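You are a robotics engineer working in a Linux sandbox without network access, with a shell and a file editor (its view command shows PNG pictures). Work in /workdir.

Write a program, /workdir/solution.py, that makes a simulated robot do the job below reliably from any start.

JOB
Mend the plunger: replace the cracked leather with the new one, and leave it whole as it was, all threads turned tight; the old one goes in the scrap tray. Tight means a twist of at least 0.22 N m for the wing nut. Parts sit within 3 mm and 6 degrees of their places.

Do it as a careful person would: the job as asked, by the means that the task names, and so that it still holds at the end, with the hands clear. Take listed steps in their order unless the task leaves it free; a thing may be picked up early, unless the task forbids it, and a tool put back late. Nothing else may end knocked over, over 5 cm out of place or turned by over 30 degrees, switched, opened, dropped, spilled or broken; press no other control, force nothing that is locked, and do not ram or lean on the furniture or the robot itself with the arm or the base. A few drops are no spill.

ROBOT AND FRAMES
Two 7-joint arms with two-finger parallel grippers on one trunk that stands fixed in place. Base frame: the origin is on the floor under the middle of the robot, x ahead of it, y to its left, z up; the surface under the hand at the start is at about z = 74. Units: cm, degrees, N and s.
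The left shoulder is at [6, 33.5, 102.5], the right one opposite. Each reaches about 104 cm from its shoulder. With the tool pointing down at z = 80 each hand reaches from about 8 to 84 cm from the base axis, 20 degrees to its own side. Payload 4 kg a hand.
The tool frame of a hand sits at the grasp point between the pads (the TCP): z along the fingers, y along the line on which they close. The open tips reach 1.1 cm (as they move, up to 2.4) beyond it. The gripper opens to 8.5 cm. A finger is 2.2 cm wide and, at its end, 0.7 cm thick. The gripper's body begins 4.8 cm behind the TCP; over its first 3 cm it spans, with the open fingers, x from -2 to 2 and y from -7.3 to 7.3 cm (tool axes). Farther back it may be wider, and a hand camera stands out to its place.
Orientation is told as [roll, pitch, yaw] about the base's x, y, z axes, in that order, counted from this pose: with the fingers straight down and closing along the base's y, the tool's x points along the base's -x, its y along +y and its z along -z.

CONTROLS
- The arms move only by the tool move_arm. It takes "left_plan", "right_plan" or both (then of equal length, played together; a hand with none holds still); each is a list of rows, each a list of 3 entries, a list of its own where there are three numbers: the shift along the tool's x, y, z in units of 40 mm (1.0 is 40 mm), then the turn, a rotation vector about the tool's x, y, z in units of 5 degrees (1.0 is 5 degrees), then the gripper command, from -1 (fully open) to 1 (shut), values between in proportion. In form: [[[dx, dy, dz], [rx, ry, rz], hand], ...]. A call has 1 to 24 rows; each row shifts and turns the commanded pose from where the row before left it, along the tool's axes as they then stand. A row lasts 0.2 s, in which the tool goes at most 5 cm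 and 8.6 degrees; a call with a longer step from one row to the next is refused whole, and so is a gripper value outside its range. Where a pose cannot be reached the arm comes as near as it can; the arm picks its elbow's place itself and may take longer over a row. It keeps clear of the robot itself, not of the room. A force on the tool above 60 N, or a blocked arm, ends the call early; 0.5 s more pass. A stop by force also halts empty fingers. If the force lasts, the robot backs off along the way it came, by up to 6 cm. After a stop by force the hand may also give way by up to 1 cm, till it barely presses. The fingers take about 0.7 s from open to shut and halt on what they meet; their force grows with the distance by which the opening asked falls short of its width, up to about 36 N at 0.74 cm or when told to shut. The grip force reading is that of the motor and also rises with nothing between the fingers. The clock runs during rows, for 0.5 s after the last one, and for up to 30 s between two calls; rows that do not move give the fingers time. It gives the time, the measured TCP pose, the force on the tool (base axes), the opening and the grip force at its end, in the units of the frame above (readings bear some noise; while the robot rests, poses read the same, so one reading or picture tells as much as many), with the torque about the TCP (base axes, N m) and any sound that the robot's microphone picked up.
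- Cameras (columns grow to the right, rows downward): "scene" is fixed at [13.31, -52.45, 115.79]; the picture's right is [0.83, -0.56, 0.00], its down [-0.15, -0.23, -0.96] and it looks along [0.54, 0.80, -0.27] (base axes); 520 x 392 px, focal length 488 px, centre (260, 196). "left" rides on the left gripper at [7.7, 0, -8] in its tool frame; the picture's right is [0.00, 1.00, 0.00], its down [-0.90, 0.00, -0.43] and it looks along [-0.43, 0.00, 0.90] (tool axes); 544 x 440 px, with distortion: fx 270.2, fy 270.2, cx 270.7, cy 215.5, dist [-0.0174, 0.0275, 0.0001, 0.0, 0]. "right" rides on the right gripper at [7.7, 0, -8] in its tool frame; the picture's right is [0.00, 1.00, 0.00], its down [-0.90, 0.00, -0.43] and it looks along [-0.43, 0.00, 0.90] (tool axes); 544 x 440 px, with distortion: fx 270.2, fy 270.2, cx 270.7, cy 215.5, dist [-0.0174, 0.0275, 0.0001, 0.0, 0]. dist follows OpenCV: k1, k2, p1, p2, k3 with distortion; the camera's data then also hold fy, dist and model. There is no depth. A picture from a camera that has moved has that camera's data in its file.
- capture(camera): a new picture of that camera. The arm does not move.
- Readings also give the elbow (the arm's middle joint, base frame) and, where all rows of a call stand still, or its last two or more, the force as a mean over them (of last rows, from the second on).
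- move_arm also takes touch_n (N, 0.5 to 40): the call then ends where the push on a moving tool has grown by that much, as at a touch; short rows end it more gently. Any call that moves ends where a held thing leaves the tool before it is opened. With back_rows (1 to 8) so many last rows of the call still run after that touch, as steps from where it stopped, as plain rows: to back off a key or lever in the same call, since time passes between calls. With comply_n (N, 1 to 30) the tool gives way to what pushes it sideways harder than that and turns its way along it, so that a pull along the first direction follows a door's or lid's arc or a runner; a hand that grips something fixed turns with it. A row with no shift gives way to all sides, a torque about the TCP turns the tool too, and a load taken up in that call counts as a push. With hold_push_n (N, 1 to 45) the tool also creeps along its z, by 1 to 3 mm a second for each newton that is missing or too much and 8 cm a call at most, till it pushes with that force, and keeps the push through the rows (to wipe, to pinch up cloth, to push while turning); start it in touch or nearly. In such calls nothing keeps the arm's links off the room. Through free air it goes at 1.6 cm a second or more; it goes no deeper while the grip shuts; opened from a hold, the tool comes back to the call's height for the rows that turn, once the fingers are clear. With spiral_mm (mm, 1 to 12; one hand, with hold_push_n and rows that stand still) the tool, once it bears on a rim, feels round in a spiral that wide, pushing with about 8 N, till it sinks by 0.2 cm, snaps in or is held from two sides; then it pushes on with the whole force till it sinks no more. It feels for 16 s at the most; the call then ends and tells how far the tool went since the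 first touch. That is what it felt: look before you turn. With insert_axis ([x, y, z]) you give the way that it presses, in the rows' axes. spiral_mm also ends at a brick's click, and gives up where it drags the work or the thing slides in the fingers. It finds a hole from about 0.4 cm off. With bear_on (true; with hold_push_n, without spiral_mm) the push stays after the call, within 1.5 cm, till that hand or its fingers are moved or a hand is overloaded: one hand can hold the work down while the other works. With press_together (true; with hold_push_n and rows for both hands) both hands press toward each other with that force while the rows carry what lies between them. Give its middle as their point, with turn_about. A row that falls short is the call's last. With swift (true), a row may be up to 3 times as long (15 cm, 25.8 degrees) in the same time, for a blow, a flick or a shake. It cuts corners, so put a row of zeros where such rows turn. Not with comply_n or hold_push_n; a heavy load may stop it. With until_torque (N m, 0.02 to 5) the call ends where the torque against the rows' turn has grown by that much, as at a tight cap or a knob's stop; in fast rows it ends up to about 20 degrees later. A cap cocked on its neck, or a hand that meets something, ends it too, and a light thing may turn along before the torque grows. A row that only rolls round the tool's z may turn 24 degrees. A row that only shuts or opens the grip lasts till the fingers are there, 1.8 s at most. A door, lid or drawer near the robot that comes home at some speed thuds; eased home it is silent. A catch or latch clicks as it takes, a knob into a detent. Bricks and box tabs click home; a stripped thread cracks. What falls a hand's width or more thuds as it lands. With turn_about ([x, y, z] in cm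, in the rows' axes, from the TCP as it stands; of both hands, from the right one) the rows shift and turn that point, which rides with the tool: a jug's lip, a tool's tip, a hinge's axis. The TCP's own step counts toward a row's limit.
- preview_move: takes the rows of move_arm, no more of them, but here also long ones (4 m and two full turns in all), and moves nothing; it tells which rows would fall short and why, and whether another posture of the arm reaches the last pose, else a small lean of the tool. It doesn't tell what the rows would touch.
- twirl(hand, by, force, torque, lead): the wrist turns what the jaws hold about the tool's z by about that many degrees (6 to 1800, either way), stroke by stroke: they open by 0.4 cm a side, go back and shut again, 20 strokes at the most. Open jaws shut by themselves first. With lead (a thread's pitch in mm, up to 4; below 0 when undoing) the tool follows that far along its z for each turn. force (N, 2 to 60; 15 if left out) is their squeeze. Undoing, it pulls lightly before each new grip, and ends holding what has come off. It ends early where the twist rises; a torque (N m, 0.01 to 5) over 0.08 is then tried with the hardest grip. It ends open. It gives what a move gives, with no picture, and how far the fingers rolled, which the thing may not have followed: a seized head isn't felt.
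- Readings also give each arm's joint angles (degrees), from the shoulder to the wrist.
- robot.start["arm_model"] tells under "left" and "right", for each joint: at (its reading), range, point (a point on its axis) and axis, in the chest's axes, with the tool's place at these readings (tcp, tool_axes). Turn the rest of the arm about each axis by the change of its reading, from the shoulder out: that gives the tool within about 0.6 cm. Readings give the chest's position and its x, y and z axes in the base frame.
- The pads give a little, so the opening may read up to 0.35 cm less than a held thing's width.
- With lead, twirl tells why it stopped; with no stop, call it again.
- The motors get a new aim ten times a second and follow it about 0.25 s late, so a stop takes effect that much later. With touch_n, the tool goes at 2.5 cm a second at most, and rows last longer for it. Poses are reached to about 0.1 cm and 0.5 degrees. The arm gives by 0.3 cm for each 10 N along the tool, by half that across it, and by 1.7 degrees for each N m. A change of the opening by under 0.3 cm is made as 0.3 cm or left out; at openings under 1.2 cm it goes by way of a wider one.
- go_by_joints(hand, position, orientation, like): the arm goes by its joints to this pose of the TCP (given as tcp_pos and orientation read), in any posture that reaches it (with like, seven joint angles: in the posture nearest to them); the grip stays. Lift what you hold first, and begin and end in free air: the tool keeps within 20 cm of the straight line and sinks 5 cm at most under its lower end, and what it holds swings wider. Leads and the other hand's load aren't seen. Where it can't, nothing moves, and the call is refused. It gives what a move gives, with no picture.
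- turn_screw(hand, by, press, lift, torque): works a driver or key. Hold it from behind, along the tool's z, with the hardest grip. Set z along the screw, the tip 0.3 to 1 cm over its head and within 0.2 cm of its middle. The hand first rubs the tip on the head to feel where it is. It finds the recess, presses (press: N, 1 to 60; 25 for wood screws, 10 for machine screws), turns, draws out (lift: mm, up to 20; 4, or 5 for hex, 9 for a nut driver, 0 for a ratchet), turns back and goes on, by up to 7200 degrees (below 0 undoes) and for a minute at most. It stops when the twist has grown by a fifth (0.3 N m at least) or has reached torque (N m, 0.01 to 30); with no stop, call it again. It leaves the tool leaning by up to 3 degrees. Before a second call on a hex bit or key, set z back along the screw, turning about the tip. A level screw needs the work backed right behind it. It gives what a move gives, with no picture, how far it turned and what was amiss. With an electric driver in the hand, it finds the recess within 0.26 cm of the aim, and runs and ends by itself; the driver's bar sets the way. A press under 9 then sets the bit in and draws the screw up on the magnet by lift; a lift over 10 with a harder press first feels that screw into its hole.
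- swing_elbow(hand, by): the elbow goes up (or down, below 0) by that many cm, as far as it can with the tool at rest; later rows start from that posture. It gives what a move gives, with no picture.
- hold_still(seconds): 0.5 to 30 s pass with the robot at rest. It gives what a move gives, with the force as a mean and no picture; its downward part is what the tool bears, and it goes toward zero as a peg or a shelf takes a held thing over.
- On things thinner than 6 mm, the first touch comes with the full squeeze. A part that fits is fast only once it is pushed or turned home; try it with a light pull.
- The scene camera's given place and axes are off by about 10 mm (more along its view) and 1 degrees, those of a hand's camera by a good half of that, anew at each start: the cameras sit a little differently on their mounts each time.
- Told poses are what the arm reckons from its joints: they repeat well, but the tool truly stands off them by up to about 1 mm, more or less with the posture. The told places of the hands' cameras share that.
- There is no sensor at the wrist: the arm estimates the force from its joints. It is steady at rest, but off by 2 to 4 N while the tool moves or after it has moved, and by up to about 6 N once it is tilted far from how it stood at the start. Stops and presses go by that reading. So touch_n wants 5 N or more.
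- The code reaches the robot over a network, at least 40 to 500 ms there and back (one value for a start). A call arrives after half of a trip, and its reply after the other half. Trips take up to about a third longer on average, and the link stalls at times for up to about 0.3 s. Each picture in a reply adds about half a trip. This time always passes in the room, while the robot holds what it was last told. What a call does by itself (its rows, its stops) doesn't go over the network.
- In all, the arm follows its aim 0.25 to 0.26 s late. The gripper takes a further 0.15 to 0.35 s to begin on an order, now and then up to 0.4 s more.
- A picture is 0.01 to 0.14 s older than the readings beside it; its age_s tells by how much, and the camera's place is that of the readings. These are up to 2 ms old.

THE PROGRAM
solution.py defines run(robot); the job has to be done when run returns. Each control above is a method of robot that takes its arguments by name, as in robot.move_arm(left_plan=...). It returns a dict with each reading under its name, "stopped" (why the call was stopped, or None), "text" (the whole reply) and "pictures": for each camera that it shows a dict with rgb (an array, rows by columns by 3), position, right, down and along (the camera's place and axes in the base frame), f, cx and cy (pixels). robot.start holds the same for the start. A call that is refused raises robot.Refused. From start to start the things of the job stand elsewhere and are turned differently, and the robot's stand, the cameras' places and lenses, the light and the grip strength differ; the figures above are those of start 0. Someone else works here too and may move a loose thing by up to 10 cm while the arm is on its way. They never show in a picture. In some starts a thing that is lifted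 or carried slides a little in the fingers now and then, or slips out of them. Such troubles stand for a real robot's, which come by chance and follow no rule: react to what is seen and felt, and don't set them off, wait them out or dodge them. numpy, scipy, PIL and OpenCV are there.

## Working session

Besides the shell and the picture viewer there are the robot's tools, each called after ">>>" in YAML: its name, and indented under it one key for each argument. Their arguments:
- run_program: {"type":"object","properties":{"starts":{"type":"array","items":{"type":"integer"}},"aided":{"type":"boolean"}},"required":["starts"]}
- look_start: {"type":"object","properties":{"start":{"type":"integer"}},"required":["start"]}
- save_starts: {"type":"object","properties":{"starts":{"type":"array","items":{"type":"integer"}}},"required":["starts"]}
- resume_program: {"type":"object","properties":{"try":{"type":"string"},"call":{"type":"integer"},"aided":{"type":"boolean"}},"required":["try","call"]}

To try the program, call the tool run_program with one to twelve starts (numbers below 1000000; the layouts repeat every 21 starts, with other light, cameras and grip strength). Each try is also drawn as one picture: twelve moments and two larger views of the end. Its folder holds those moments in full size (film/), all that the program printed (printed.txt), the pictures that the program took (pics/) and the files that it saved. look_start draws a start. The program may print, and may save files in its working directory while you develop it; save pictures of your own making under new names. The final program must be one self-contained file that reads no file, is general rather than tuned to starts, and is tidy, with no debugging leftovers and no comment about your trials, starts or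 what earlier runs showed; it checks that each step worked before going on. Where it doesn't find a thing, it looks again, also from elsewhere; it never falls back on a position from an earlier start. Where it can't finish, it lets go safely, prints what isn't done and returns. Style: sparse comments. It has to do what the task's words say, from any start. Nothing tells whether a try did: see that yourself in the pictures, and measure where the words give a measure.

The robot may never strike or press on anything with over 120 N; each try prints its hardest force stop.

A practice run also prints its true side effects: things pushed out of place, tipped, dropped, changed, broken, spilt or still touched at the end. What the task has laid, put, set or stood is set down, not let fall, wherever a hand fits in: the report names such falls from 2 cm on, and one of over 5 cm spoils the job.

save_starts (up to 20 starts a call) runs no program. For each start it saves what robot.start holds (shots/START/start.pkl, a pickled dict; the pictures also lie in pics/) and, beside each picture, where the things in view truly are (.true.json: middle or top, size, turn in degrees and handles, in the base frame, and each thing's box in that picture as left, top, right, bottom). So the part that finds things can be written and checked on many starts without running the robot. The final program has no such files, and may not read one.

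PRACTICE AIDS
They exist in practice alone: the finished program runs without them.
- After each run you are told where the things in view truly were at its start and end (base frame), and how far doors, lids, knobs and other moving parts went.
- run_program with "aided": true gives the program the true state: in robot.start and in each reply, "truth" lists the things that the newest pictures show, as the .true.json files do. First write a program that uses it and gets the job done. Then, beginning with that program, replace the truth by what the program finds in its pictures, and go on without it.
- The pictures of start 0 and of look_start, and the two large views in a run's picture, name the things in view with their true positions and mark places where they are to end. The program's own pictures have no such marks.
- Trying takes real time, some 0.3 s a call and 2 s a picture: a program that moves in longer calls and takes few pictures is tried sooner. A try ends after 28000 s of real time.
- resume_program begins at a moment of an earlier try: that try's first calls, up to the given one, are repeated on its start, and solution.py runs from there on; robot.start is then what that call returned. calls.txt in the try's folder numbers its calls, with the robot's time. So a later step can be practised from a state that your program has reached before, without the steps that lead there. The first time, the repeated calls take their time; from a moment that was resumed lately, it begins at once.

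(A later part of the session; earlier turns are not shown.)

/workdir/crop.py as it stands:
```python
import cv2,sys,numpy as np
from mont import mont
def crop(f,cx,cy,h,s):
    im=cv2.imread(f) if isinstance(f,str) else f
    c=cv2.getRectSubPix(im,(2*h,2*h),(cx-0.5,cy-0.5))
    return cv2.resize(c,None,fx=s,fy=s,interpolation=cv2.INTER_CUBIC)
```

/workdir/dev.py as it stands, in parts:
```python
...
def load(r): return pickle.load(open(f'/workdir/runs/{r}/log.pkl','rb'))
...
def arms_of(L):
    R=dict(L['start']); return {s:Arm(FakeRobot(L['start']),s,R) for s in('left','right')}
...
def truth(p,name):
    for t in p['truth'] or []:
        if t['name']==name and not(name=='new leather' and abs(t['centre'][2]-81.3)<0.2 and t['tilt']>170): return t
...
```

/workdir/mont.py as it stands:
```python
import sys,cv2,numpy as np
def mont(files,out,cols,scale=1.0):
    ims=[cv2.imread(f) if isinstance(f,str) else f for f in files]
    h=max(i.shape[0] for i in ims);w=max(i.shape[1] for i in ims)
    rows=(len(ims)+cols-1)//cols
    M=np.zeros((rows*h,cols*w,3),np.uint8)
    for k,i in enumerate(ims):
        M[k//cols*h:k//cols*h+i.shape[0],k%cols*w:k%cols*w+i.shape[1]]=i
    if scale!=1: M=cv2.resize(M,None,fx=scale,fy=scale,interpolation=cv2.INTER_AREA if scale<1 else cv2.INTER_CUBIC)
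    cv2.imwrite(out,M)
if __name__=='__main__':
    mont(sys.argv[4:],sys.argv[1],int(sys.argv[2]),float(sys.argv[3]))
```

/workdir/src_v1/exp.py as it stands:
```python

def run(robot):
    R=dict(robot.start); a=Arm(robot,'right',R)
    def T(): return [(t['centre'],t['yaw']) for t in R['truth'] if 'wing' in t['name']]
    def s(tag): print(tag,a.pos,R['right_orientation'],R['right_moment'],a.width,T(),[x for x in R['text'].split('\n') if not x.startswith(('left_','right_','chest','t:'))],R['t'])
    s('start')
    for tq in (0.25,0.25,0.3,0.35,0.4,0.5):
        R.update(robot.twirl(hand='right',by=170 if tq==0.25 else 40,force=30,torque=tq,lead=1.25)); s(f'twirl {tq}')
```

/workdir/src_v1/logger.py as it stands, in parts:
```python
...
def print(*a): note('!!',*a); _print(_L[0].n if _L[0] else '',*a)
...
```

```bash
cd /workdir && cat src/bench.py src/logger.py src/exp.py; cat runs/027_start7/notes.txt | head -120; cat calls.py pics.py dev.py ed.py
```

```text
# ---------------------------------------------------------------- what is known of the bench

class Bench:
    """Where things stand, and how to find them in a view."""

    def __init__(self):
        self.table = 74.0
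        self.rod, self.plate_yaw = None, 0.0
        self.tray, self.tray_yaw = None, 0.0
        self.lying = {}
        self.blocked = []

    def at(self, xy, height):
        return point(xy, self.table + height)

    def spot_plunger(self, view, near, half):
        """Notes the blue plate that has the plunger's lower leather over it."""
        def place(v):
            return v[:3], turned(v[3] * UP)
        top = 0.4
        for middle, _, yaw in view.rectangles(BLUE, self.at(near, PLATE_TOP), half):
            for guess in (yaw, yaw + 90):
                fit = align([(view, PLATE)], place, [*middle, self.table, guess], [3, 3, 1, 20], [12, 6, 3], BLUE)
                score = view.agreement(PLATE, *place(fit))[0]
                if score > top and view.share(TAN, fit[:3] + ring(2.7, 7.0)) > 0.15:
                    top, self.rod, self.plate_yaw = score, fit[:2], fit[3]
        return top > 0.4

    def calibrate(self, arm, views, doubt):
        """Fits the camera's mount and the plunger's place, which may be off by doubt, to these views."""
        def place(v):
            arm.mount = v[3:]
            return self.at(v, 0), turned(v[2] * UP)
        spread = [doubt, doubt, 4 * doubt] + [0.7] * 6
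        sights = [(view, shape) for view in views for shape in (PLATE, CROWN)]
        fit = align(sights[::2], place, [*self.rod, self.plate_yaw, *np.zeros(6)], spread, [25, 12, 6], BLUE)
        fit = align(sights, place, fit, spread, [8, 4, 2, 2])
        if np.median([view.agreement(shape, *place(fit))[0] for view, shape in sights[1::2]]) < 0.5:
            arm.mount = np.zeros(6)
            raise Trouble(f"the {arm.side} camera's views of the plunger do not agree")
        self.rod, self.plate_yaw = fit[:2], fit[2]

    def spot_tray(self, view):
        for middle, sides, yaw in view.rectangles(RED, self.at(view.arm.pos, TRAY_RIM), 30):
            if np.all(abs(sides - TRAY_SIZE) < 1.5):
                self.tray, self.tray_yaw = middle, yaw
                return True
        return False

    def in_tray(self, xy):
        return self.tray is not None and self.box_gap(self.at(xy, 0), self.tray, self.tray_yaw, TRAY_SIZE, 0, 1) <= 0

    def floor(self, xy):
        """The point on which a part would stand there."""
        on_plate = self.box_gap(self.at(xy, 0), self.rod, self.plate_yaw, PLATE_SIZE, 0, 1) <= 0
        return self.at(xy, PLATE_TOP if on_plate else TRAY_FLOOR if self.in_tray(xy) else 0.0)

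    def fits_at(self, view, part, xy):
        """The ways in which the part may lie about there, each with its agreement; the odd ones count for less."""
        shape, floor = part.shape, self.floor(xy)
        propped = [] if part is NUT else [abs(flat - 20) for flat in part.tilts if flat in (0, 180)]
        for angle in [*part.tilts, *propped]:
            yaws = range(0, 360, 10) if angle % 180 else range(0, 180, 6) if part is NUT else [0]
            rolls = (-13, 13) if part is NUT and angle else [0]
            poses = [shape.resting(floor, stance(yaw, -angle) @ stance(roll)) for yaw in yaws for roll in rolls]
            spin = 10 * (len(yaws) > 1)
            score, *pose = view.search(shape, poses, offsets_within(1.3, 1.3, 0, step=0.13), [1, 1, 0, 0, 0, spin])
            if angle in part.tilts:
                yield score - 0.05 * bool(angle), *pose
            if propped:
                score, *pose = view.refine(shape, *pose, [1, 1, 1, 10, 10, spin], [6, 4, 2])
                yield score - 0.15, *pose

    def spot(self, view, part, near, half, last=None):
        """The pose of this part where it lies loose near that place, or None; last is how it was seen before."""
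        fits = [(part.match, None, None)]
        if last and 3 < tilt(last[1][:, 2]) < 177:
            fits.append(view.refine(part.shape, *last, [0.4, 0.4, 0.3, 4, 4, 4], [6, 4, 2]))
        for middle in view.blobs(part.tint, part.patch[0] + 0.9, self.at(near, part.patch[1]), half)[:6]:
            if part is NUT and (view.share(BARE, middle + ring(3.5, 0)) < 0.4
                                or view.share(DARK, middle + offsets_within(2.5, 2.5, 0, step=0.5)) > 0.25):
                continue
            fits += [(score, foot, axes) for score, foot, axes in self.fits_at(view, part, middle)
                     if view.share(part.tint, foot + ring(*part.patch) @ axes.T) > 0.45]
            if best(fits)[0] > part.match + 0.15:
                break
        _, foot, axes = best(fits)
        if foot is None:
            return None
        self.lying[part] = (foot + axes[:, 2])[:2]
        if part is NUT:
            return foot, axes
        angle = tilt(axes[:, 2])
        return foot, stance(heading(-axes[:, 2]), -angle) if 6 < angle < 174 else stance(0, 180 * (angle > 90))

    def spot_on_rod(self, view, part):
        """The pose of this part if it is the topmost on the rod, or None."""
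        rises, yaws = (np.arange(-0.1, 1.2, 0.2), range(0, 180, 6)) if part is NUT else ([0, 0.3], [0])
        poses = [(self.at(self.rod, part.seat + rise), turned(yaw * UP)) for rise in rises for yaw in yaws]
        spread = [0.03, 0.03, 0.3, 0, 0, 5 * (part is NUT)]
        score, foot, axes = view.search(part.shape, poses, offsets_within(0.1, 0.1, 0.1), spread)
        if score > max(part.match, 0.38) and view.share(part.tint, foot + ring(*part.patch)) > 0.6:
            sight = foot - view.eye
            return foot + sight * ((self.rod - foot[:2]) @ sight[:2]) / (sight[:2] @ sight[:2]), axes
        return None

    def box_gap(self, points, middle, yaw, size, rounding, height):
        """Distance of the points from an upright box with rounded corners that stands on the table."""
        local = (points - self.at(middle, 0)) @ turned(yaw * UP)
        beside = np.linalg.norm(np.maximum(abs(local[..., :2]) - np.divide(size, 2), 0), axis=-1) - rounding
        return np.hypot(np.maximum(beside, 0), np.maximum(local[..., 2] - height, 0))

    def gap(self, points, but=None):
        """Distance of the points from the nearest thing on the table."""
        boxes = [(self.rod, self.plate_yaw, PLATE_SIZE, 0, 1.2), (self.rod, self.plate_yaw, (0, 1.5), 3.0, 15.4)]
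        if self.tray is not None:
            boxes.append((self.tray, self.tray_yaw, TRAY_SIZE, 0, TRAY_RIM))
        boxes += [(xy, 0, 0, part.radius, 2.3) for part, xy in self.lying.items() if part is not but]
        return np.min([self.box_gap(points, *box) for box in boxes], axis=0)

    def room(self, pos, axes, opening, but):
        """How far a hand at this pose, taken as a bunch of balls, keeps from everything but that part."""
        half, tip = opening / 2, tip_reach(opening)
        balls = np.array([(0.6, half + 0.4, tip - 0.5, 0.5), (-0.6, half + 0.4, tip - 0.5, 0.5),
                          (0, half + 0.6, tip - 2.5, 1.1), (0, half + 1.3, -5.5, 2.1),
                          (0, 0, -9, 4.3), (0, 0, -15, 4.8), (7.7, 2, -9.5, 3.0)])
        balls = np.vstack([balls, balls * [1, -1, 1, 1]])
        return np.min(self.gap(pos + balls[:, :3] @ axes.T, but) - balls[:, 3])

    def free_spot(self, arms, part=None, aside=0.0):
        """A place between the robot and the plunger with room all round, well within reach of these arms.

        aside draws it to the left, or to the right if below 0.
        """
        ways = grid(np.arange(-26, -5.9), np.arange(-26, 26.1), [0]).reshape(-1, 3)
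        spots, distances = self.at(self.rod, 0) + ways, np.linalg.norm(ways, axis=1)
        slack = np.min([arm.slack(spots + 19 * UP) for arm in arms], axis=0)
        merit = 8 * np.minimum(self.gap(spots, part), 7.5) + 3 * np.minimum(slack, 9)
        merit -= distances + 0.2 * abs(ways[:, 1]) - aside * ways[:, 1]
        for xy in self.lying.values():  # so that no part is carried over another
            merit += 25 * np.minimum(np.linalg.norm(ways[:, :2] / distances[:, None] - unit(xy - self.rod), axis=1), 0.5)
        for xy in self.blocked:
            merit -= 50 * (np.linalg.norm(spots[:, :2] - xy, axis=1) < 8)
        return spots[merit.argmax(), :2]


import pickle as _pk, traceback as _tb, sys as _sys, time as _time
np.set_printoptions(suppress=True,precision=2,linewidth=200)
_L=[None]
_N=[]; _print=print
def note(*a): _N.append(' '.join(map(str,[_L[0].n if _L[0] else '',*[round(float(x),2) if isinstance(x,(float,np.floating)) else x for x in a]])))
def print(*a): note('!!',*a); _print(_L[0].n if _L[0] else '',*a)
class _Log:
    def __init__(s, robot):
        s.r=robot; s.start=robot.start; s.Refused=robot.Refused; s.now=dict(robot.start); s.pics=[]; s.calls=[]; s.n=0
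    def __getattr__(s,name):
        def f(**kw):
            fr=_sys._getframe(1); st=[]
            while fr is not None and fr.f_code.co_name!='run':
                st.append(fr.f_code.co_name); fr=fr.f_back
            out=getattr(s.r,name)(**kw); s.n+=1
            tag='/'.join(st[::-1][1:])
            if name=='capture':
                s.pics.append(dict(n=s.n,tag=tag,note=getattr(s,'_note',None) if '_note' in s.__dict__ else None,cam=kw['camera'],pic=out['pictures'][kw['camera']],mount=getattr(_sys._getframe(1).f_locals.get('self'),'mount',None),truth=out.get('truth'),now={k:v for k,v in s.now.items() if k not in('pictures','truth','text')}))
            elif name!='preview_move':
                s.now.update(out); side='left' if 'left_plan' in kw or kw.get('hand')=='left' else 'right'
                s.calls.append(dict(n=s.n,tag=tag,side=side,opts={k:v for k,v in kw.items() if 'plan' not in k},**{k:v for k,v in out.items() if k!='pictures'}))
            return out
        return f
_run=run; _run.__code__=_run.__code__.replace(co_name="main")
def run(robot):
    L=_L[0]=_Log(robot)
    try: _run(L)
    except Exception as e: print('CRASH',repr(e),[(f.name,f.lineno) for f in _tb.extract_tb(e.__traceback__)][1:])
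    open('notes.txt','w').write('\n'.join(_N)+'\n')
    _pk.dump(dict(start=robot.start,pics=L.pics,calls=L.calls),open('log.pkl','wb'))

def run(robot):
    M=Mender(robot); B=M.bench; a=M.main; R=a.readings
    B.rod=np.array([58.01,-9.99]); B.tray=np.array([58.8,16.9]); a.mount=np.array([0.04,0.49,-0.36,0.12,-0.53,0.36]); M.helper.mount=np.array([0.38,0.58,-1.28,-0.43,-0.5,-0.21])
    B.lying={NUT:np.array([46,-10.]),DISC:np.array([47,-20.]),FOLLOWER:np.array([47,0.]),OLD:np.array([38,-15.]),NEW:np.array([52,-29.])}
    NM={NUT:'wing nut',DISC:'nylon guide disc',FOLLOWER:'plunger follower',OLD:'cracked leather',NEW:'new leather'}
    def T(p): return [(t['centre'],t['yaw'],t['tilt']) for t in R['truth'] if t['name']==NM[p] and t['centre'][2]!=81.3]
    for part,p0,p1 in ((NUT,-28,75),(FOLLOWER,-45,60),(FOLLOWER,-10,75),(NEW,-45,75)):
        try:
            if p0: M.plan_grasp=lambda part,foot,axes,arm:(a,tool_axes(a.bearing(foot)+75 if part is NEW else yaw_of(axes),p0))
            if part is FOLLOWER:
                del M.plan_grasp; M.attempt(M.take,part,a); M.set_down(a,np.array([50,-40.]))
                M.plan_grasp=lambda part,foot,axes,arm:(a,tool_axes(a.bearing(foot)+75,p0))
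            M.pick(part,a); M.__dict__.pop('plan_grasp',0)
            xy=np.array([44,-38.])
            M.travel(a,point(xy,77.6),tool_axes(a.bearing(xy)+180+70,p1))
            a.jaws(8.5); a.rise(M.cruise); B.lying[part]=xy
        except (Trouble,Hopeless) as e: print('FAIL0',e); M.let_go()
        try:
            M.view_from(a,B.lying[part]); a.rise(M.cruise); print('toppled',part.name,T(part))
            M.attempt(M.take,part,a,tries=3); print('taken',T(part))
            M.park(a,[a])
        except (Trouble,Hopeless) as e: print('FAIL',e); M.let_go()
5 pick wing nut right [45.97 -9.94 74.  ] 0.0 0.31 True 0.4 28.0
18 !! toppled wing nut [([44.1, -37.6, 74.7], -32.0, 101)]
24 pick wing nut right [ 44.81 -36.6   74.94] 102.45 57.86 True 57.68 0.0
33 grip wing nut 0.75 0.76 [ 0.08 -0.08 -0.09] [ 0. -0. -0.] 3.13
33 place [ 44.01 -35.99] 10.94
34 !! Setback: the wing nut slipped out of the fingers.
42 pick wing nut right [ 44.43 -18.33  74.99] 101.0 149.05 False 2.84 0.0
50 pick wing nut right [ 53.99 -39.23  74.99] 101.0 21.23 False 149.05 0.0
58 pick wing nut right [ 51.42 -39.85  74.  ] 0.0 57.57 False 21.23 0.0
61 pick wing nut right [ 51.19 -39.89  74.  ] 0.0 27.23 False -122.43 0.0
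65 pick wing nut right [ 50.57 -39.77  74.  ] 0.0 133.8 False -152.77 0.0
65 !! Setback: the wing nut does not stay put.
71 pick wing nut right [ 51.17 -39.89  74.  ] 0.0 28.37 False -121.91 0.0
75 pick wing nut right [ 50.64 -39.92  74.  ] 0.0 130.75 False -151.63 0.0
79 pick wing nut right [ 51.99 -40.37  74.  ] 0.0 56.32 False -49.25 0.0
83 pick wing nut right [ 51.24 -39.92  74.  ] 0.0 28.52 False -123.68 0.0
87 pick wing nut right [ 54.84 -30.5   74.  ] 0.0 6.31 False -151.48 0.0
87 !! Setback: the wing nut does not stay put.
87 !! FAIL it went wrong too often
92 pick follower right [47.03 -0.07 74.  ] 0.0 0.0 True 0.0 0.0
100 down follower [ 50. -40.] 2.88 -30.38 0.0 0.0
108 pick follower right [ 50.37 -39.47  75.75] 141.27 -168.71 True 67.33 45.0
122 !! toppled follower [([45.3, -41.3, 75.1], 6.0, 180)]
132 pick follower right [ 45.21 -41.29  76.27] 180.0 0.0 False 138.81 0.0
136 pick follower right [ 45.35 -41.44  76.27] 180.0 0.0 True 90.0 45.0
144 grip follower 0.63 0.78 [-0.45 -0.01  1.01] [-0.2  0.   0.7] -3.69
144 place [ 36.01 -35.99] 10.94
147 down follower [ 36.01 -35.99] 0.09 -86.7 75.0 131.41
154 pick follower right [ 36.82 -38.4   74.  ] 0.0 0.0 True -30.0 0.0
158 !! taken [([36.8, -38.4, 75.2], -121.0, 0)]
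161 grip follower 0.82 0.82 [-0.03 -0.04  0.03] [-0.01  0.   -0.01] -1.32
161 place [46.01 -6.99] 11.0
163 !! FAIL the follower slipped out of the fingers
168 pick follower right [45.52  0.29 74.  ] 0.0 0.0 False 0.0 0.0
172 pick follower right [45.55  0.28 74.  ] 0.0 0.0 True 0.0 0.0
183 down follower [ 50. -40.] -0.01 -30.36 0.0 0.0
191 pick follower right [ 49.93 -39.95  74.  ] 0.0 0.0 True 66.69 10.0
202 !! FAIL0 the right arm did not get to [ 44.  -38.   92.6]: out of reach
205 grip follower 0.91 0.91 [-0.14 -0.03  0.04] [-0.08  0.   -0.05] -0.66
205 place [49.01  2.01] 11.0
207 down follower [49.01  2.01] 0.03 -0.02 10.0 -10.0
212 !! toppled follower [([49.0, 2.1, 75.1], 169.0, 0)]
216 pick follower right [49.02  2.1  74.  ] 0.0 0.0 True 0.0 0.0
220 !! taken [([49.0, 2.1, 75.1], 169.0, 0)]
223 grip follower 0.79 0.79 [-0.05 -0.01  0.01] [-0.04  0.   -0.02] -1.2
223 place [46.01 -6.99] 11.0
225 down follower [46.01 -6.99] -0.0 0.0 0.0 0.0
232 !! FAIL0 the right arm did not get to [ 51.8 -29.8  92.6]: out of reach
236 !! toppled new leather [([51.9, -28.9, 74.8], 4.0, 0)]
241 !! Setback: the right arm did not get to [ 51.8 -29.8  92.6]: out of reach.
247 !! Setback: the right arm did not get to [ 51.7 -29.8  92.6]: out of reach.
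253 !! Setback: the right arm did not get to [ 51.8 -29.8  92.6]: out of reach.
253 !! FAIL it went wrong too often
import pickle,sys,numpy as np
np.set_printoptions(suppress=True,precision=2,linewidth=200)
L=pickle.load(open(f'runs/{sys.argv[1]}/log.pkl','rb'))
a,b=int(sys.argv[2]),int(sys.argv[3]); nm=sys.argv[4] if len(sys.argv)>4 else None
for c in L['calls']:
    if a<=c['n']<=b:
        s=c['side']; ex=[x[:150] for x in c['text'].split('\n') if not x.startswith(('left_','right_','t:','chest','right joints','left joints','stops so'))]
        ex=[x.replace('the force on the tool changed by as much as was asked; the commanded pose now lies on the row\'s line, as far along as','touch')[:90] for x in ex]
        tr=[(t['centre'],t['yaw'],t['tilt']) for t in c.get('truth') or [] if nm and nm in t['name'] and not (t['name']=='new leather' and abs(t['centre'][2]-81.3)<.1 and t['tilt']>175)]
        print(c['n'],c['t'],s[0],'/'.join(c['tag'].split('/')[-4:-1]),c[s+'_tcp_pos'],c[s+'_orientation'],'F',c[s+'_ft_force'],'w',c[s+'_width'],c[s+'_joint angles'] if nm=='J' else '',*ex,*tr)
import pickle,sys,cv2,numpy as np
from mont import mont
def load(r): return pickle.load(open(f'runs/{r}/log.pkl','rb'))
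if __name__=='__main__':
    ims=[]
    for r in sys.argv[3:]:
        for p in load(r)['pics']:
            if any(k in (p['note'] or '')+p['tag'] for k in sys.argv[1].split(',')):
                im=np.ascontiguousarray(p['pic']['rgb'][110:390,130:410,::-1]); cv2.putText(im,f"{r} {p['n']}",(2,12),0,0.45,(0,0,255)); ims.append(im)
    mont(ims,'v/a.png',int(sys.argv[2]))
import pickle,sys,time,glob,os
from mont import mont
from crop import crop
for _f in ['motion','vision','parts','bench']:
    if os.path.exists(f'/workdir/src/{_f}.py'): exec(open(f'/workdir/src/{_f}.py').read())
np.set_printoptions(suppress=True,precision=2,linewidth=200)
def load(r): return pickle.load(open(f'/workdir/runs/{r}/log.pkl','rb'))
class FakeRobot:
    def __init__(s,st): s.start=st
def arms_of(L):
    R=dict(L['start']); return {s:Arm(FakeRobot(L['start']),s,R) for s in('left','right')}
def view_of(A,p):
    a=A[p['cam']]; a.readings.update(p['now']); a.mount=a.mount if p.get('mount') is None else p['mount']; return View(a,p['pic'])
def truth(p,name):
    for t in p['truth'] or []:
        if t['name']==name and not(name=='new leather' and abs(t['centre'][2]-81.3)<0.2 and t['tilt']>170): return t
def draw(view,items,half=None,scale=3,text=None,mask=False):
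    im=np.ascontiguousarray(view.lens['rgb'][:,:,::-1])
    if mask: im=(im*(0.6+0.4*view.clear[...,None])+(1-view.clear[...,None])*[60,0,0]).astype(np.uint8)
    big=cv2.resize(im,None,fx=scale,fy=scale,interpolation=cv2.INTER_CUBIC); c=None
    for shape,pos,axes in items:
        P,T=shape.shown(view,pos,axes); px=(view.project(pos+P@axes.T)+0.5)*scale-0.5
        if c is None: c=(view.project(pos+shape.points.mean(0)@axes.T)+0.5)*scale
        for q in px: cv2.circle(big,(int(q[0]*16),int(q[1]*16)),14,(0,255,0),-1,cv2.LINE_AA,4)
    if half: big=cv2.getRectSubPix(big,(int(2*half*scale),)*2,(int(c[0]),int(c[1])))
    if text: cv2.putText(big,text,(3,14),0,0.5,(0,0,255),1,cv2.LINE_AA)
    return big
RUNS=['017_start1','018_start2','018_start3','018_start5','018_start6','018_start7','018_start9']
def note(*a): pass
def calibrated(r):
    L=load(r); A=arms_of(L); a=A['right']
    P=[p for p in L['pics'] if p['note'] in('cal','overview')][:6]
    c=np.array(truth(P[0],'wing nut')['centre'][:2]); V=[view_of(A,p) for p in P]
    B=Bench(); B.rod=c; B.calibrate(a,V,5)
    return L,A,B.rod,c
def ed(f,*pairs):
    p='/workdir/src/'+f+'.py'; s=open(p).read()
    for a,b in zip(pairs[::2],pairs[1::2]):
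        if isinstance(a,tuple):
            i=s.index(a[0]); j=s.index(a[1],i+1); s=s[:i]+b+s[j:]
        else:
            assert s.count(a)==1,(s.count(a),a); s=s.replace(a,b)
    open(p,'w').write(s)
```

```bash
cd /workdir && python calls.py 027_start7 18 66 "wing nut" | cut -c1-260
```

```text
18 424.1 r rise/go [44.0, -37.96, 92.57] [0.0, 0.0, -28.7] F [-0.2, -1.1, 0.2] w 8.53  ([44.1, -37.6, 74.7], -32.0, 101)
19 425.1 r view_from/travel/go [44.0, -37.96, 92.57] [0.0, 0.0, -28.7] F [-0.1, -1.2, 0.1] w 8.53  ([44.1, -37.6, 74.7], -32.0, 101)
21 435.0 r pick/travel/go [43.95, -38.0, 92.57] [-0.1, -0.1, 143.5] F [0.3, -0.8, -0.3] w 6.05  ([44.1, -37.6, 74.7], -32.0, 101)
22 438.0 r pick/travel/go [44.04, -38.01, 92.54] [-0.1, -0.2, 57.5] F [0.1, -0.7, -0.3] w 6.05  ([44.1, -37.6, 74.7], -32.0, 101)
23 439.6 r pick/travel/go [43.91, -37.95, 80.34] [0.2, 0.0, 57.5] F [0.1, -0.9, -0.8] w 6.05  ([44.1, -37.6, 74.7], -32.0, 101)
25 442.9 r pick/travel/go [43.9, -37.87, 78.98] [0.2, 0.0, 58.0] F [2.2, -0.3, -0.1] w 5.44  ([44.1, -37.6, 74.7], -32.0, 101)
26 444.7 r pick/lower/feel [43.95, -37.91, 76.42] [0.2, 0.1, 58.0] F [-0.7, -1.0, 1.0] w 5.44  ([44.1, -37.6, 74.7], -32.0, 101)
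27 445.7 r pick/settle/go [43.97, -37.87, 76.43] [0.2, 0.0, 58.0] F [-0.6, -1.0, 1.0] w 5.44  ([44.1, -37.6, 74.7], -32.0, 101)
28 446.7 r pick/settle/go [43.9, -37.93, 76.32] [0.2, 0.0, 58.0] F [-0.5, -0.7, 0.7] w 5.44  ([44.1, -37.6, 74.7], -32.0, 101)
29 448.4 r pick/clamp/jaws [43.91, -37.93, 76.34] [0.2, 0.0, 58.0] F [-0.5, -0.6, 0.7] w 4.0  ([44.1, -37.6, 74.7], -32.0, 101)
30 450.2 r travel/rise/go [43.85, -37.96, 92.58] [0.2, 0.0, 58.0] F [-1.4, 0.5, -1.0] w 3.96  ([44.1, -37.6, 91.1], -32.0, 97)
31 455.6 r park/travel/go [43.92, -36.57, 92.54] [0.4, 0.0, -112.5] F [-0.8, -1.2, -0.9] w 3.96  ([43.7, -37.0, 91.0], 158.0, 98)
32 458.6 r park/travel/go [43.95, -35.92, 92.5] [0.1, -0.1, -25.6] F [0.2, -0.6, -0.8] w 3.96  ([44.3, -36.1, 91.0], -115.0, 98)
34 460.9 r set_down/travel/go [44.07, -36.44, 92.59] [0.3, 32.0, -51.1] F [0.6, -1.4, -0.7] w 1.55  heard: thud stopped in row 8 (right hand): the held thing left the tool; the commanded pose is now the ([51.4, -39.6, 75.1], -22.0, 180)
35 462.3 r let_go/release/jaws [44.06, -36.47, 92.58] [0.3, 32.0, -51.2] F [0.6, -0.9, -0.8] w 3.28  ([51.4, -39.6, 75.1], -22.0, 180)
36 464.7 r view_from/travel/go [44.1, -36.45, 92.63] [0.2, 0.1, -26.5] F [-0.1, -0.5, -1.0] w 8.53  ([51.4, -39.6, 75.1], -22.0, 180)
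38 470.4 r pick/travel/go [39.53, -15.47, 92.55] [-0.3, 0.0, 2.7] F [-0.7, -1.0, -1.5] w 6.05  ([51.4, -39.6, 75.1], -22.0, 180)
39 472.0 r pick/travel/go [39.57, -15.51, 80.4] [-0.2, 0.0, 2.7] F [0.0, -1.9, -0.5] w 6.05  ([51.4, -39.6, 75.1], -22.0, 180)
41 476.0 r view_from/travel/go [40.19, -15.56, 92.61] [0.0, 0.2, 0.1] F [-0.7, 0.6, -1.6] w 8.53  ([51.4, -39.6, 75.1], -22.0, 180)
43 484.6 r pick/travel/go [45.28, -18.7, 92.61] [-0.2, 0.0, 172.7] F [-0.7, -0.7, -0.6] w 6.05  ([51.4, -39.6, 75.1], -22.0, 180)
44 486.0 r pick/travel/go [45.81, -19.09, 92.55] [0.1, -0.2, 149.3] F [-0.7, 0.7, 0.4] w 6.05  ([51.4, -39.6, 75.1], -22.0, 180)
45 487.6 r pick/travel/go [45.84, -19.03, 80.4] [0.1, -0.2, 149.3] F [-1.6, -2.1, 1.9] w 6.05  ([51.4, -39.6, 75.1], -22.0, 180)
47 491.2 r travel/rise/go [45.82, -19.09, 92.62] [-0.1, 0.0, 149.3] F [0.3, -0.8, -1.6] w 6.05  ([51.4, -39.6, 75.1], -22.0, 180)
48 496.6 r view_from/travel/go [45.37, -18.87, 92.56] [0.3, 0.0, -24.9] F [0.3, -0.5, -0.3] w 8.53  ([51.4, -39.6, 75.1], -22.0, 180)
49 498.0 r view_from/travel/go [45.36, -18.82, 92.52] [0.1, 0.0, -1.6] F [-0.4, -0.5, -1.4] w 8.53  ([51.4, -39.6, 75.1], -22.0, 180)
51 507.2 r pick/travel/go [49.34, -30.56, 92.59] [-0.2, 0.1, 170.2] F [-0.4, -1.1, -1.2] w 6.05  ([51.4, -39.6, 75.1], -22.0, 180)
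52 511.8 r pick/travel/go [52.53, -39.9, 92.57] [0.0, -0.1, 21.3] F [-0.9, 0.0, 0.8] w 6.05  ([51.4, -39.6, 75.1], -22.0, 180)
53 513.4 r pick/travel/go [52.55, -39.96, 80.42] [0.1, -0.2, 21.3] F [0.9, -2.0, 1.1] w 6.05  ([51.4, -39.6, 75.1], -22.0, 180)
55 515.8 r travel/rise/go [52.53, -39.92, 92.61] [0.0, -0.2, 21.3] F [-0.2, -0.1, -2.2] w 6.05  ([51.4, -39.6, 75.1], -22.0, 180)
56 521.2 r view_from/travel/go [52.92, -39.71, 92.58] [-0.1, -0.1, -148.0] F [-0.8, -1.0, -2.3] w 8.53  ([51.4, -39.6, 75.1], -22.0, 180)
57 525.0 r view_from/travel/go [53.18, -39.66, 92.62] [0.0, 0.0, -29.2] F [-2.1, -1.1, -1.2] w 8.53  ([51.4, -39.6, 75.1], -22.0, 180)
59 532.1 r pick/travel/go [51.51, -39.86, 92.57] [-0.2, -0.2, -122.5] F [-0.9, -0.5, -0.4] w 6.05  ([51.4, -39.6, 75.1], -22.0, 180)
60 533.7 r pick/travel/go [51.42, -39.81, 80.77] [0.0, 0.1, -122.5] F [-1.0, -0.7, 0.2] w 6.05  ([51.4, -39.6, 75.1], -22.0, 180)
62 536.1 r travel/rise/go [51.41, -39.86, 92.65] [0.1, 0.2, -122.5] F [0.0, -1.2, -1.6] w 6.05  ([51.4, -39.6, 75.1], -22.0, 180)
63 537.7 r pick/travel/go [51.23, -39.88, 92.58] [0.0, -0.1, -152.8] F [0.9, -1.2, -1.0] w 6.05  ([51.4, -39.6, 75.1], -22.0, 180)
64 539.3 r pick/travel/go [51.2, -39.87, 80.78] [0.0, -0.1, -152.8] F [-0.9, -0.9, 1.0] w 6.05  ([51.4, -39.6, 75.1], -22.0, 180)
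66 542.4 r let_go/rise/go [51.23, -39.89, 92.61] [0.1, -0.1, -152.7] F [1.1, -0.1, -2.2] w 6.05  ([51.4, -39.6, 75.1], -22.0, 180)
```

```bash
cd /workdir && cat > t9.py <<'EOF'
from dev import *
L=load('027_start7'); A=arms_of(L)
ims=[]
for p in L['pics']:
    if 18<=p['n']<=87:
        t=truth(p,'wing nut')
        im=np.ascontiguousarray(p['pic']['rgb'][:,:,::-1]); cv2.putText(im,f"{p['n']} {t and (t['centre'],t['tilt'])}",(2,14),0,0.55,(0,0,255),2); ims.append(cv2.resize(im,None,fx=.7,fy=.7))
        print(p['n'],p['tag'],t and (t['centre'],t['yaw'],t['tilt']))
mont(ims[:12],'v/a.png',4)
EOF
python t9.py
```

```text
20 attempt/take/pick/find/views_around/view_from/look ([44.1, -37.6, 74.7], -32.0, 101)
24 attempt/take/pick/look ([44.1, -37.6, 74.7], -32.0, 101)
33 attempt/take/park/look ([44.3, -36.1, 91.0], -115.0, 98)
37 attempt/take/pick/find/views_around/view_from/look ([51.4, -39.6, 75.1], -22.0, 180)
40 attempt/take/pick/look ([51.4, -39.6, 75.1], -22.0, 180)
42 attempt/take/pick/find/views_around/view_from/look ([51.4, -39.6, 75.1], -22.0, 180)
46 attempt/take/pick/look ([51.4, -39.6, 75.1], -22.0, 180)
50 attempt/take/pick/find/views_around/view_from/look ([51.4, -39.6, 75.1], -22.0, 180)
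54 attempt/take/pick/look ([51.4, -39.6, 75.1], -22.0, 180)
58 attempt/take/pick/find/views_around/view_from/look ([51.4, -39.6, 75.1], -22.0, 180)
61 attempt/take/pick/look ([51.4, -39.6, 75.1], -22.0, 180)
65 attempt/take/pick/look ([51.4, -39.6, 75.1], -22.0, 180)
68 attempt/take/pick/find/views_around/view_from/look ([51.4, -39.6, 75.1], -22.0, 180)
71 attempt/take/pick/look ([51.4, -39.6, 75.1], -22.0, 180)
75 attempt/take/pick/look ([51.4, -39.6, 75.1], -22.0, 180)
79 attempt/take/pick/look ([51.4, -39.6, 75.1], -22.0, 180)
83 attempt/take/pick/look ([51.4, -39.6, 75.1], -22.0, 180)
87 attempt/take/pick/look ([51.4, -39.6, 75.1], -22.0, 180)
```

View /workdir/v/a.png

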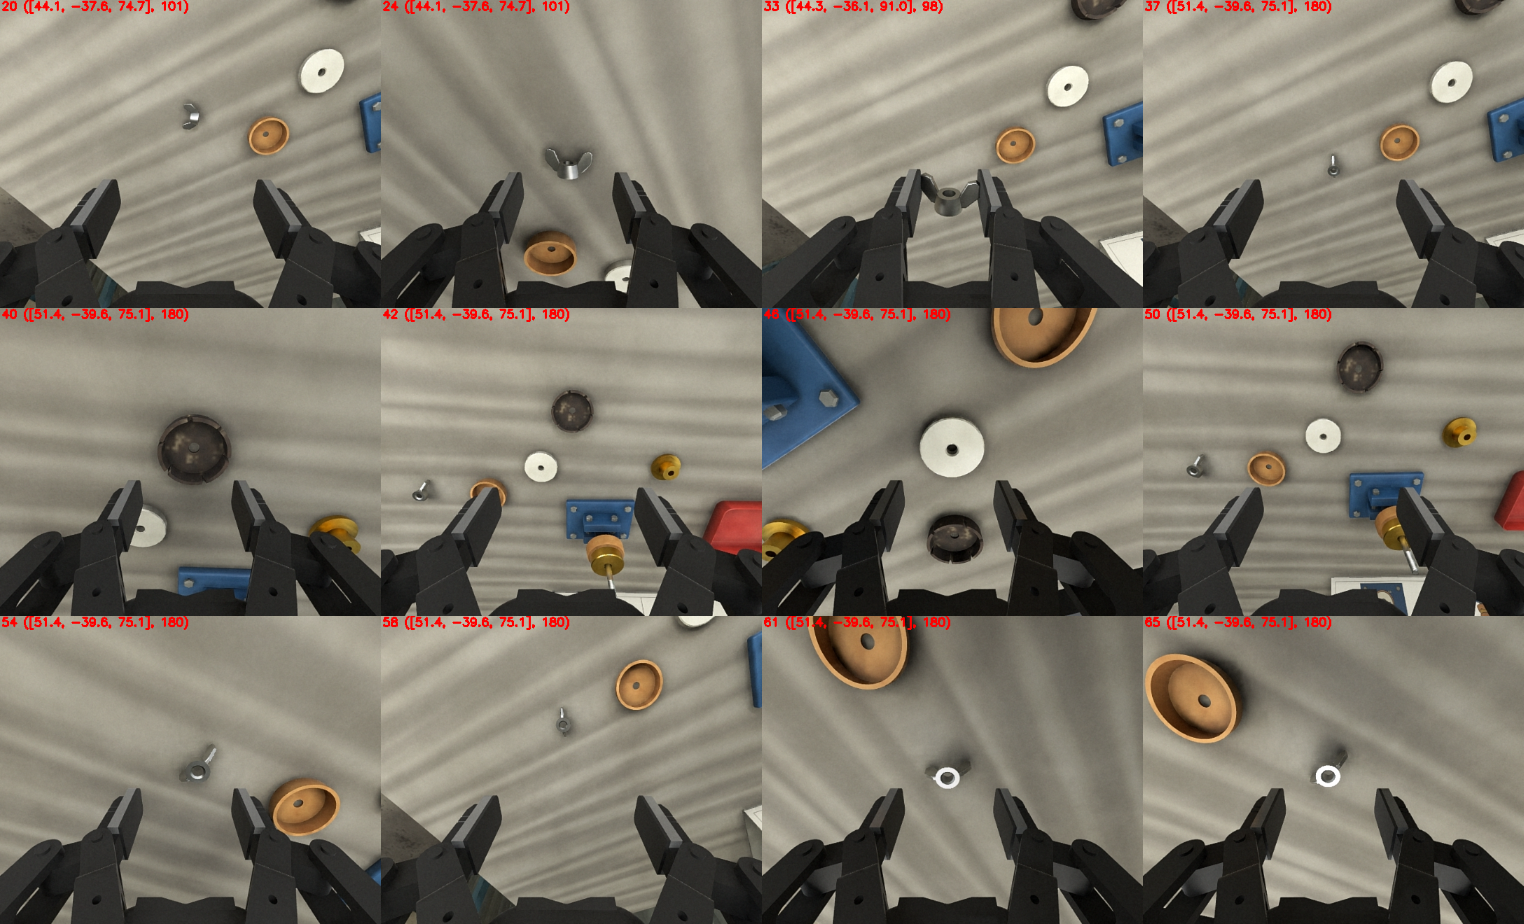

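```bash
cd /workdir && cat slips.py; python slips.py runs/021_* runs/022_* runs/024_* runs/025_* runs/026_* runs/027_* 2>&1 | cut -c1-220; ls runs; cat t2.py; nproc
```

```text
import pickle,sys,numpy as np,glob
for r in sys.argv[1:]:
    L=pickle.load(open(f'{r}/log.pkl','rb')); C=L['calls']
    for i,c in enumerate(C):
        s=c['side']
        if ('left the tool' in (c['stopped'] or '') or (i and C[i-1][s+'_width']>1 and c[s+'_width']<0.3 and 'feel_table' not in c['tag'])) and 'tighten' not in c['tag']:
            def poses(k): return {t['name']+str(j if t['name']=='new leather' and t['tilt']>170 and abs(t['centre'][2]-81.3)<.2 else ''):(t['centre'],t.get('tilt')) for j,t in enumerate(C[min(k,len(C)-1)].get('truth') or []) if 'centre' in t}
            a,b=poses(i-1),poses(i+4)
            near=min(a,key=lambda n:np.linalg.norm(np.array(a[n][0])-C[i-1][s+'_tcp_pos'])) if a else None
            print(r[5:],c['n'],'/'.join(c['tag'].split('/')[2:-1]),C[i-1][s+'_tcp_pos'],'->',c[s+'_tcp_pos'],near,b.get(near),(c['stopped'] or '')[:18])
021_start0 132 remove/park/travel/go [58.01, 5.02, 92.56] -> [39.82, 2.84, 92.55] nylon guide disc ([46.4, 3.2, 74.4], 0) stopped in row 6 (
021_start0 225 fit/slip_on/travel/rise/go [33.94, 1.93, 77.72] -> [33.98, 1.89, 92.01] plunger follower ([33.8, 1.5, 75.1], 0) stopped in row 5 (
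021_start0 238 fit/slip_on/travel/rise/go [33.84, 1.47, 77.75] -> [33.84, 1.37, 86.74] plunger follower ([34.1, 1.7, 75.1], 0) stopped in row 4 (
022_start10 168 remove/park/travel/go [68.03, -4.92, 92.38] -> [60.24, -0.98, 92.53] plunger follower ([61.0, -1.8, 75.1], 0) stopped in row 14 
022_start12 293 fit/slip_on/travel/go [34.06, -8.03, 92.6] -> [46.2, -6.43, 92.44] nylon guide disc ([43.4, -10.9, 75.3], 159) stopped in row 4 (
022_start15 165 remove/park/travel/go [44.47, 1.81, 92.66] -> [42.28, 2.96, 92.66] plunger follower ([42.1, 1.6, 75.1], 0) stopped in row 5 (
022_start17 143 remove/park/set_down/lower/feel [38.97, -2.96, 78.96] -> [38.99, -3.01, 78.02] nylon guide disc ([39.0, -2.7, 74.4], 0) stopped in row 5 (
022_start4 167 remove/park/travel/go [44.53, 11.85, 92.54] -> [39.99, 14.11, 92.61] plunger follower ([46.3, 10.6, 75.1], 0) stopped in row 9 (
022_start7 257 start_nut/slip_on/travel/go [42.8, -10.0, 92.62] -> [50.02, -10.05, 92.57] wing nut ([44.2, -6.9, 74.7], 101) stopped in row 10 
022_start7 279 start_nut/take/pick/clamp/jaws [43.41, -6.07, 76.76] -> [43.44, -6.06, 76.81] wing nut ([45.3, -7.9, 74.7], 101) 
024_start7 256 fit/slip_on/travel/go [54.35, 0.55, 92.57] -> [54.82, -0.77, 92.59] plunger follower ([54.5, -0.2, 75.1], 0) stopped in row 5 (
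025_start7 10  [45.97, -9.92, 92.57] -> [43.96, -38.07, 92.52] wing nut ([37.9, -48.5, 74.7], 116) stopped in row 24 
026_start7 83 park/travel/rise/go [43.37, -39.49, 76.83] -> [43.28, -39.5, 88.77] plunger follower ([44.3, -36.9, 75.6], 122) stopped in row 4 (
027_start7 34 park/set_down/travel/go [43.95, -35.92, 92.5] -> [44.07, -36.44, 92.59] wing nut ([51.4, -39.6, 75.1], 180) stopped in row 8 (
027_start7 163 lower/feel [45.94, -6.97, 80.65] -> [45.93, -6.99, 79.14] plunger follower ([45.5, 0.3, 75.1], 0) stopped in row 7 (
002_start0
003_start0
004_start0
005_start0
006_start0
007_start0
008_start0
009_start0
010_start0
011_start0
012_start0
013_start0
014_start0
015_start0
016_start0
017_start1
017_start2
018_start2
018_start3
018_start5
018_start6
018_start7
018_start9
019_start6
020_start6
021_start0
021_start6
022_start1
022_start10
022_start12
022_start15
022_start17
022_start18
022_start19
022_start2
022_start4
022_start7
022_start8
022_start9
023_start8
024_start12
024_start7
025_start7
026_start7
027_start7
from dev import *
from multiprocessing import Pool
NM={'wing nut':NUT,'nylon guide disc':DISC,'plunger follower':FOLLOWER,'cracked leather':OLD,'new leather':NEW}
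def one(r):
    cv2.setNumThreads(1)
    L=load(r); A=arms_of(L); out=[]; rod=tray=None
    for p in L['pics']:
        t=truth(p,'plunger spacer'); rod=np.array(t['centre'][:2]) if t else rod
        t=truth(p,'scrap tray'); tray=np.array(t['centre'][:2]) if t else tray
        if not('pick' in p['tag'] or 'find/' in p['tag']) or rod is None: continue
        v=view_of(A,p); B=Bench(); B.rod=rod; B.tray=tray
        for nm,part in NM.items():
            t=truth(p,nm)
            if not t or t['centre'][2]>78 or length((np.array(t['centre'])-v.arm.pos)[:2])>(4 if t['tilt']<3 else 20): continue
            t0=time.time(); pose=B.spot(v,part,v.arm.pos,24); dt=time.time()-t0
            if not pose: out.append((r,p['n'],nm,t['tilt'],'MISS',dt)); continue
            c=pose[0]+pose[1][:,2]*part.shape.points[:,2].max()/2; e=c-t['centre']; tl=tilt(pose[1][:,2])
            tt=min(t['tilt'],180-t['tilt']) if part is DISC else t['tilt']
            out.append((r,p['n'],nm,t['tilt'],'ok' if length(e)<0.35 and abs(tl-tt)<4 and (tt<3 or part is NUT and length(e)<0.25 and abs(wrap(yaw_of(pose[1])-t['yaw']-270))<7) else f'{e} {tl:.0f} z{v.arm.pos[2]:.0f} '+str(np.array([f[0] for f in B.fits_at(v,part,c)])),dt))
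    return out
if __name__=='__main__':
    R=sum(Pool(os.cpu_count()).map(one,[os.path.basename(r) for r in sys.argv[1:]],1),[])
    for x in R:
        if x[4]!='ok': print(*x[:5])
    print(len(R),sum(x[4]=='ok' for x in R),'time',np.percentile([x[5] for x in R],[50,100]))
2
```

```bash
cd /workdir && python calls.py 027_start7 190 240 J | sed 's/F \[[^]]*\]//' | cut -c1-230; python - <<'EOF'
import pickle
L=pickle.load(open('/workdir/runs/027_start7/log.pkl','rb'))
print(L['start']['arm_model']['right'])
EOF
```

```text
190 787.8 r pick/travel/go [49.68, -40.23, 81.68] [-0.2, -9.9, 66.7]  w 6.05 [-4.5, 35.3, 17.3, 108.0, -30.9, 41.2, -70.6]
192 789.9 r pick/travel/go [49.71, -40.23, 80.26] [-0.1, -9.9, 66.7]  w 3.92 [-5.1, 36.9, 16.4, 108.5, -32.1, 39.2, -69.4]
193 791.7 r pick/lower/feel [49.75, -40.2, 77.65] [-0.1, -9.9, 66.7]  w 3.92 [-6.4, 40.0, 14.5, 109.2, -34.2, 35.6, -67.1]
194 792.7 r pick/settle/go [49.74, -40.2, 77.64] [-0.1, -9.9, 66.7]  w 3.92 [-6.4, 40.0, 14.5, 109.2, -34.2, 35.5, -67.0]
195 793.7 r pick/settle/go [49.75, -40.2, 77.64] [-0.1, -9.9, 66.7]  w 3.92 [-6.4, 40.0, 14.5, 109.2, -34.2, 35.5, -67.0]
196 794.8 r pick/settle/go [49.91, -40.18, 77.74] [-0.1, -9.9, 66.7]  w 3.92 [-6.2, 40.0, 14.6, 108.9, -34.1, 35.8, -67.3]
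197 795.8 r pick/settle/go [49.77, -40.19, 77.67] [-0.1, -9.9, 66.7]  w 3.92 [-6.4, 40.0, 14.5, 109.2, -34.2, 35.5, -67.0]
198 797.0 r pick/clamp/jaws [49.86, -40.21, 77.7] [0.2, -10.0, 66.6]  w 2.38 [-6.4, 40.2, 14.7, 108.7, -34.1, 36.3, -67.3]
199 798.8 r travel/rise/go [49.82, -40.25, 92.59] [0.2, -10.0, 66.6]  w 2.38 [-0.3, 25.3, 22.8, 100.2, -23.2, 58.2, -79.6]
200 806.9 r travel/go [46.34, -38.93, 92.7] [-0.1, 43.7, 179.0]  w 2.38 [-74.9, 40.4, -86.9, 145.1, 119.6, 41.5, -103.1] right hand out of reach, approached as far as the arm can: row 22 (row 22: joint 4 at its 
201 807.6 r travel/go [46.43, -38.91, 92.78] [-1.1, 44.4, -178.9]  w 2.38 [-78.0, 42.2, -87.4, 144.9, 121.5, 38.5, -99.8] right hand out of reach, approached as far as the arm can: row 1 (row 1: joint 4 at its en
202 808.4 r travel/go [46.44, -38.98, 92.92] [-0.8, 45.3, -176.1]  w 2.38 [-80.3, 43.6, -87.6, 144.9, 123.4, 36.5, -96.7] right hand out of reach, approached as far as the arm can: row 1 (row 1: joint 4 at its en
203 814.0 r park/travel/go [48.65, -3.79, 92.71] [0.0, 6.5, -25.1]  w 2.38 [36.9, 36.3, 10.1, 78.3, 168.1, -70.1, -49.2]
204 815.6 r park/travel/go [48.97, 2.1, 92.7] [0.3, -0.3, 0.1]  w 2.38 [51.3, 39.3, 22.4, 74.2, 164.9, -69.0, -28.1]
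206 817.5 r set_down/travel/go [48.64, 2.09, 80.83] [0.1, -10.0, -0.1]  w 2.38 [63.2, 46.3, 33.6, 92.2, 153.5, -41.7, -21.1]
207 821.1 r set_down/lower/feel [48.74, 2.14, 77.68] [0.2, -10.0, -0.1]  w 2.38 [62.2, 49.2, 31.9, 93.0, 151.4, -37.8, -19.6] stopped in row 15 (right hand): touch 
208 822.3 r set_down/release/jaws [48.74, 2.14, 77.68] [0.2, -10.0, -0.1]  w 4.1 [62.2, 49.3, 31.9, 93.0, 151.4, -37.9, -19.6]
209 824.1 r set_down/rise/go [48.72, 2.11, 92.58] [0.2, -10.0, -0.1]  w 4.1 [66.9, 37.6, 40.6, 84.9, 158.7, -57.8, -24.2]
210 825.8 r view_from/travel/go [49.05, 2.07, 92.54] [0.1, 0.0, 0.0]  w 8.53 [58.4, 41.9, 36.8, 74.2, 155.0, -71.8, -20.9]
212 827.0 r rise/go [49.05, 2.07, 92.54] [0.1, 0.0, 0.0]  w 8.53 [58.4, 41.9, 36.8, 74.2, 155.0, -71.8, -20.9]
213 828.0 r view_from/travel/go [49.05, 2.07, 92.54] [0.1, 0.0, 0.0]  w 8.53 [58.4, 41.9, 36.8, 74.2, 155.0, -71.8, -20.9]
215 831.2 r pick/travel/go [49.07, 2.03, 81.65] [0.1, 0.1, 0.0]  w 6.05 [56.8, 49.2, 32.7, 81.6, 150.9, -57.6, -17.5]
217 833.6 r pick/travel/go [49.06, 2.1, 80.27] [0.1, 0.0, 0.0]  w 3.92 [56.7, 50.4, 32.3, 82.1, 150.2, -56.1, -17.0]
218 835.4 r pick/lower/feel [49.04, 2.12, 77.74] [0.1, 0.0, 0.1]  w 3.92 [56.3, 52.6, 31.3, 82.9, 148.8, -53.3, -16.0]
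219 836.4 r pick/settle/go [49.05, 2.13, 77.74] [0.1, 0.0, 0.0]  w 3.92 [56.3, 52.6, 31.3, 82.9, 148.8, -53.2, -16.0]
220 837.8 r pick/clamp/jaws [49.05, 2.13, 77.74] [0.1, 0.0, 0.0]  w 2.38 [56.3, 52.6, 31.4, 82.9, 148.8, -53.3, -16.1]
221 839.6 r travel/rise/go [49.02, 2.11, 92.62] [0.1, 0.0, 0.0]  w 2.38 [58.5, 41.9, 37.0, 74.1, 154.9, -72.0, -21.0]
222 841.0 r park/travel/go [46.02, -7.01, 92.6] [0.1, 0.0, 0.0]  w 2.38 [57.0, 32.2, 37.8, 91.8, 158.4, -63.4, -13.7]
224 842.9 r set_down/travel/go [46.0, -7.07, 80.71] [0.1, 0.0, 0.0]  w 2.38 [53.4, 42.2, 32.2, 99.6, 150.4, -46.8, -7.1]
225 846.5 r set_down/lower/feel [46.07, -6.97, 77.72] [0.1, 0.0, 0.0]  w 2.38 [52.3, 45.3, 30.5, 100.4, 148.1, -43.2, -5.3] stopped in row 15 (right hand): touch 
226 847.7 r set_down/release/jaws [46.07, -6.97, 77.72] [0.1, 0.0, 0.0]  w 4.1 [52.3, 45.3, 30.5, 100.4, 148.1, -43.2, -5.3]
227 849.5 r set_down/rise/go [45.95, -7.0, 92.64] [0.1, 0.0, 0.0]  w 4.1 [57.7, 32.4, 38.8, 91.9, 157.9, -63.5, -13.2]
228 851.7 r view_from/travel/go [52.06, -29.02, 92.6] [0.0, -0.1, -16.2]  w 8.53 [33.5, 31.8, 44.1, 95.0, 155.8, -63.1, 1.2]
230 858.3 r pick/travel/go [51.95, -29.48, 92.58] [0.1, -27.8, -178.3]  w 7.13 [31.3, 62.2, 72.9, 64.4, 136.9, -111.9, -147.3]
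231 860.1 r pick/travel/go [51.79, -29.56, 92.57] [-0.3, -33.6, 147.3]  w 7.13 [21.3, 61.4, 68.0, 65.9, 127.5, -117.6, -175.3] right hand out of reach, approached as far as the arm can: row 6 (row 6: joint 6, 7 at its
232 860.9 r pick/travel/go [51.7, -29.63, 92.53] [-0.2, -33.7, 146.5]  w 7.13 [21.2, 61.3, 68.1, 66.3, 127.3, -117.5, -175.6] right hand out of reach, approached as far as the arm can: row 1 (row 1: joint 6, 7 at its
233 866.2 r view_from/travel/go [51.9, -29.09, 92.6] [0.1, -6.0, -50.4]  w 8.53 [38.0, 29.6, 44.2, 99.0, 161.0, -56.1, -38.6]
234 868.0 r view_from/travel/go [51.99, -28.94, 92.58] [-0.1, -0.2, -16.3]  w 8.53 [27.1, 29.4, 33.1, 95.0, 162.4, -60.7, -5.1]
236 869.2 r rise/go [51.98, -28.94, 92.58] [-0.2, -0.2, -16.4]  w 8.53 [27.2, 29.4, 33.1, 95.0, 162.4, -60.7, -5.1]
237 870.2 r view_from/travel/go [51.94, -28.92, 92.53] [-0.2, -0.3, -16.3]  w 8.53 [27.2, 29.4, 33.1, 95.1, 162.3, -60.6, -5.1]
239 876.7 r pick/travel/go [51.84, -29.45, 92.51] [0.1, -27.5, -178.4]  w 7.13 [30.7, 60.2, 68.6, 65.1, 139.6, -109.5, -149.3]
240 878.5 r pick/travel/go [51.65, -29.54, 92.5] [-0.6, -33.3, 146.4]  w 7.13 [21.8, 61.6, 69.6, 67.2, 126.4, -117.6, -174.8] right hand out of reach, approached as far as the arm can: row 6 (row 6: joint 6, 7 at its
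{'at': [-8.97, 13.2, -39.86, 78.15, 8.44, 91.58, 150.11], 'range': [[-175.0, 175.0], [-126.0, 126.0], [-175.0, 175.0], [2.0, 145.0], [-175.0, 175.0], [-117.0, 117.0], [-175.0, 175.0]], 'point': [[6.0, -33.0, -12.84], [5.92, -33.53, 0.0], [10.56, -34.91, 20.48], [14.99, -35.11, 41.06], [32.73, -24.18, 41.74], [41.9, -18.89, 42.04], [41.91, -18.87, 25.3]], 'axis': [[0.0, 0.0, 1.0], [0.1559, 0.9878, 0.0], [-0.2255, 0.0356, -0.9736], [-0.4967, 0.8555, 0.1463], [-0.8666, -0.4982, -0.0284], [-0.4984, 0.8669, -0.0004], [-0.001, -0.0001, 1.0]], 'slides': [False, False, False, False, False, False, False], 'tcp': [41.93, -18.87, 11.09], 'tool_axes': [[-1.0, -0.0001, -0.001], [-0.0001, 1.0, 0.0001], [0.001, 0.0001, -1.0]]}
```

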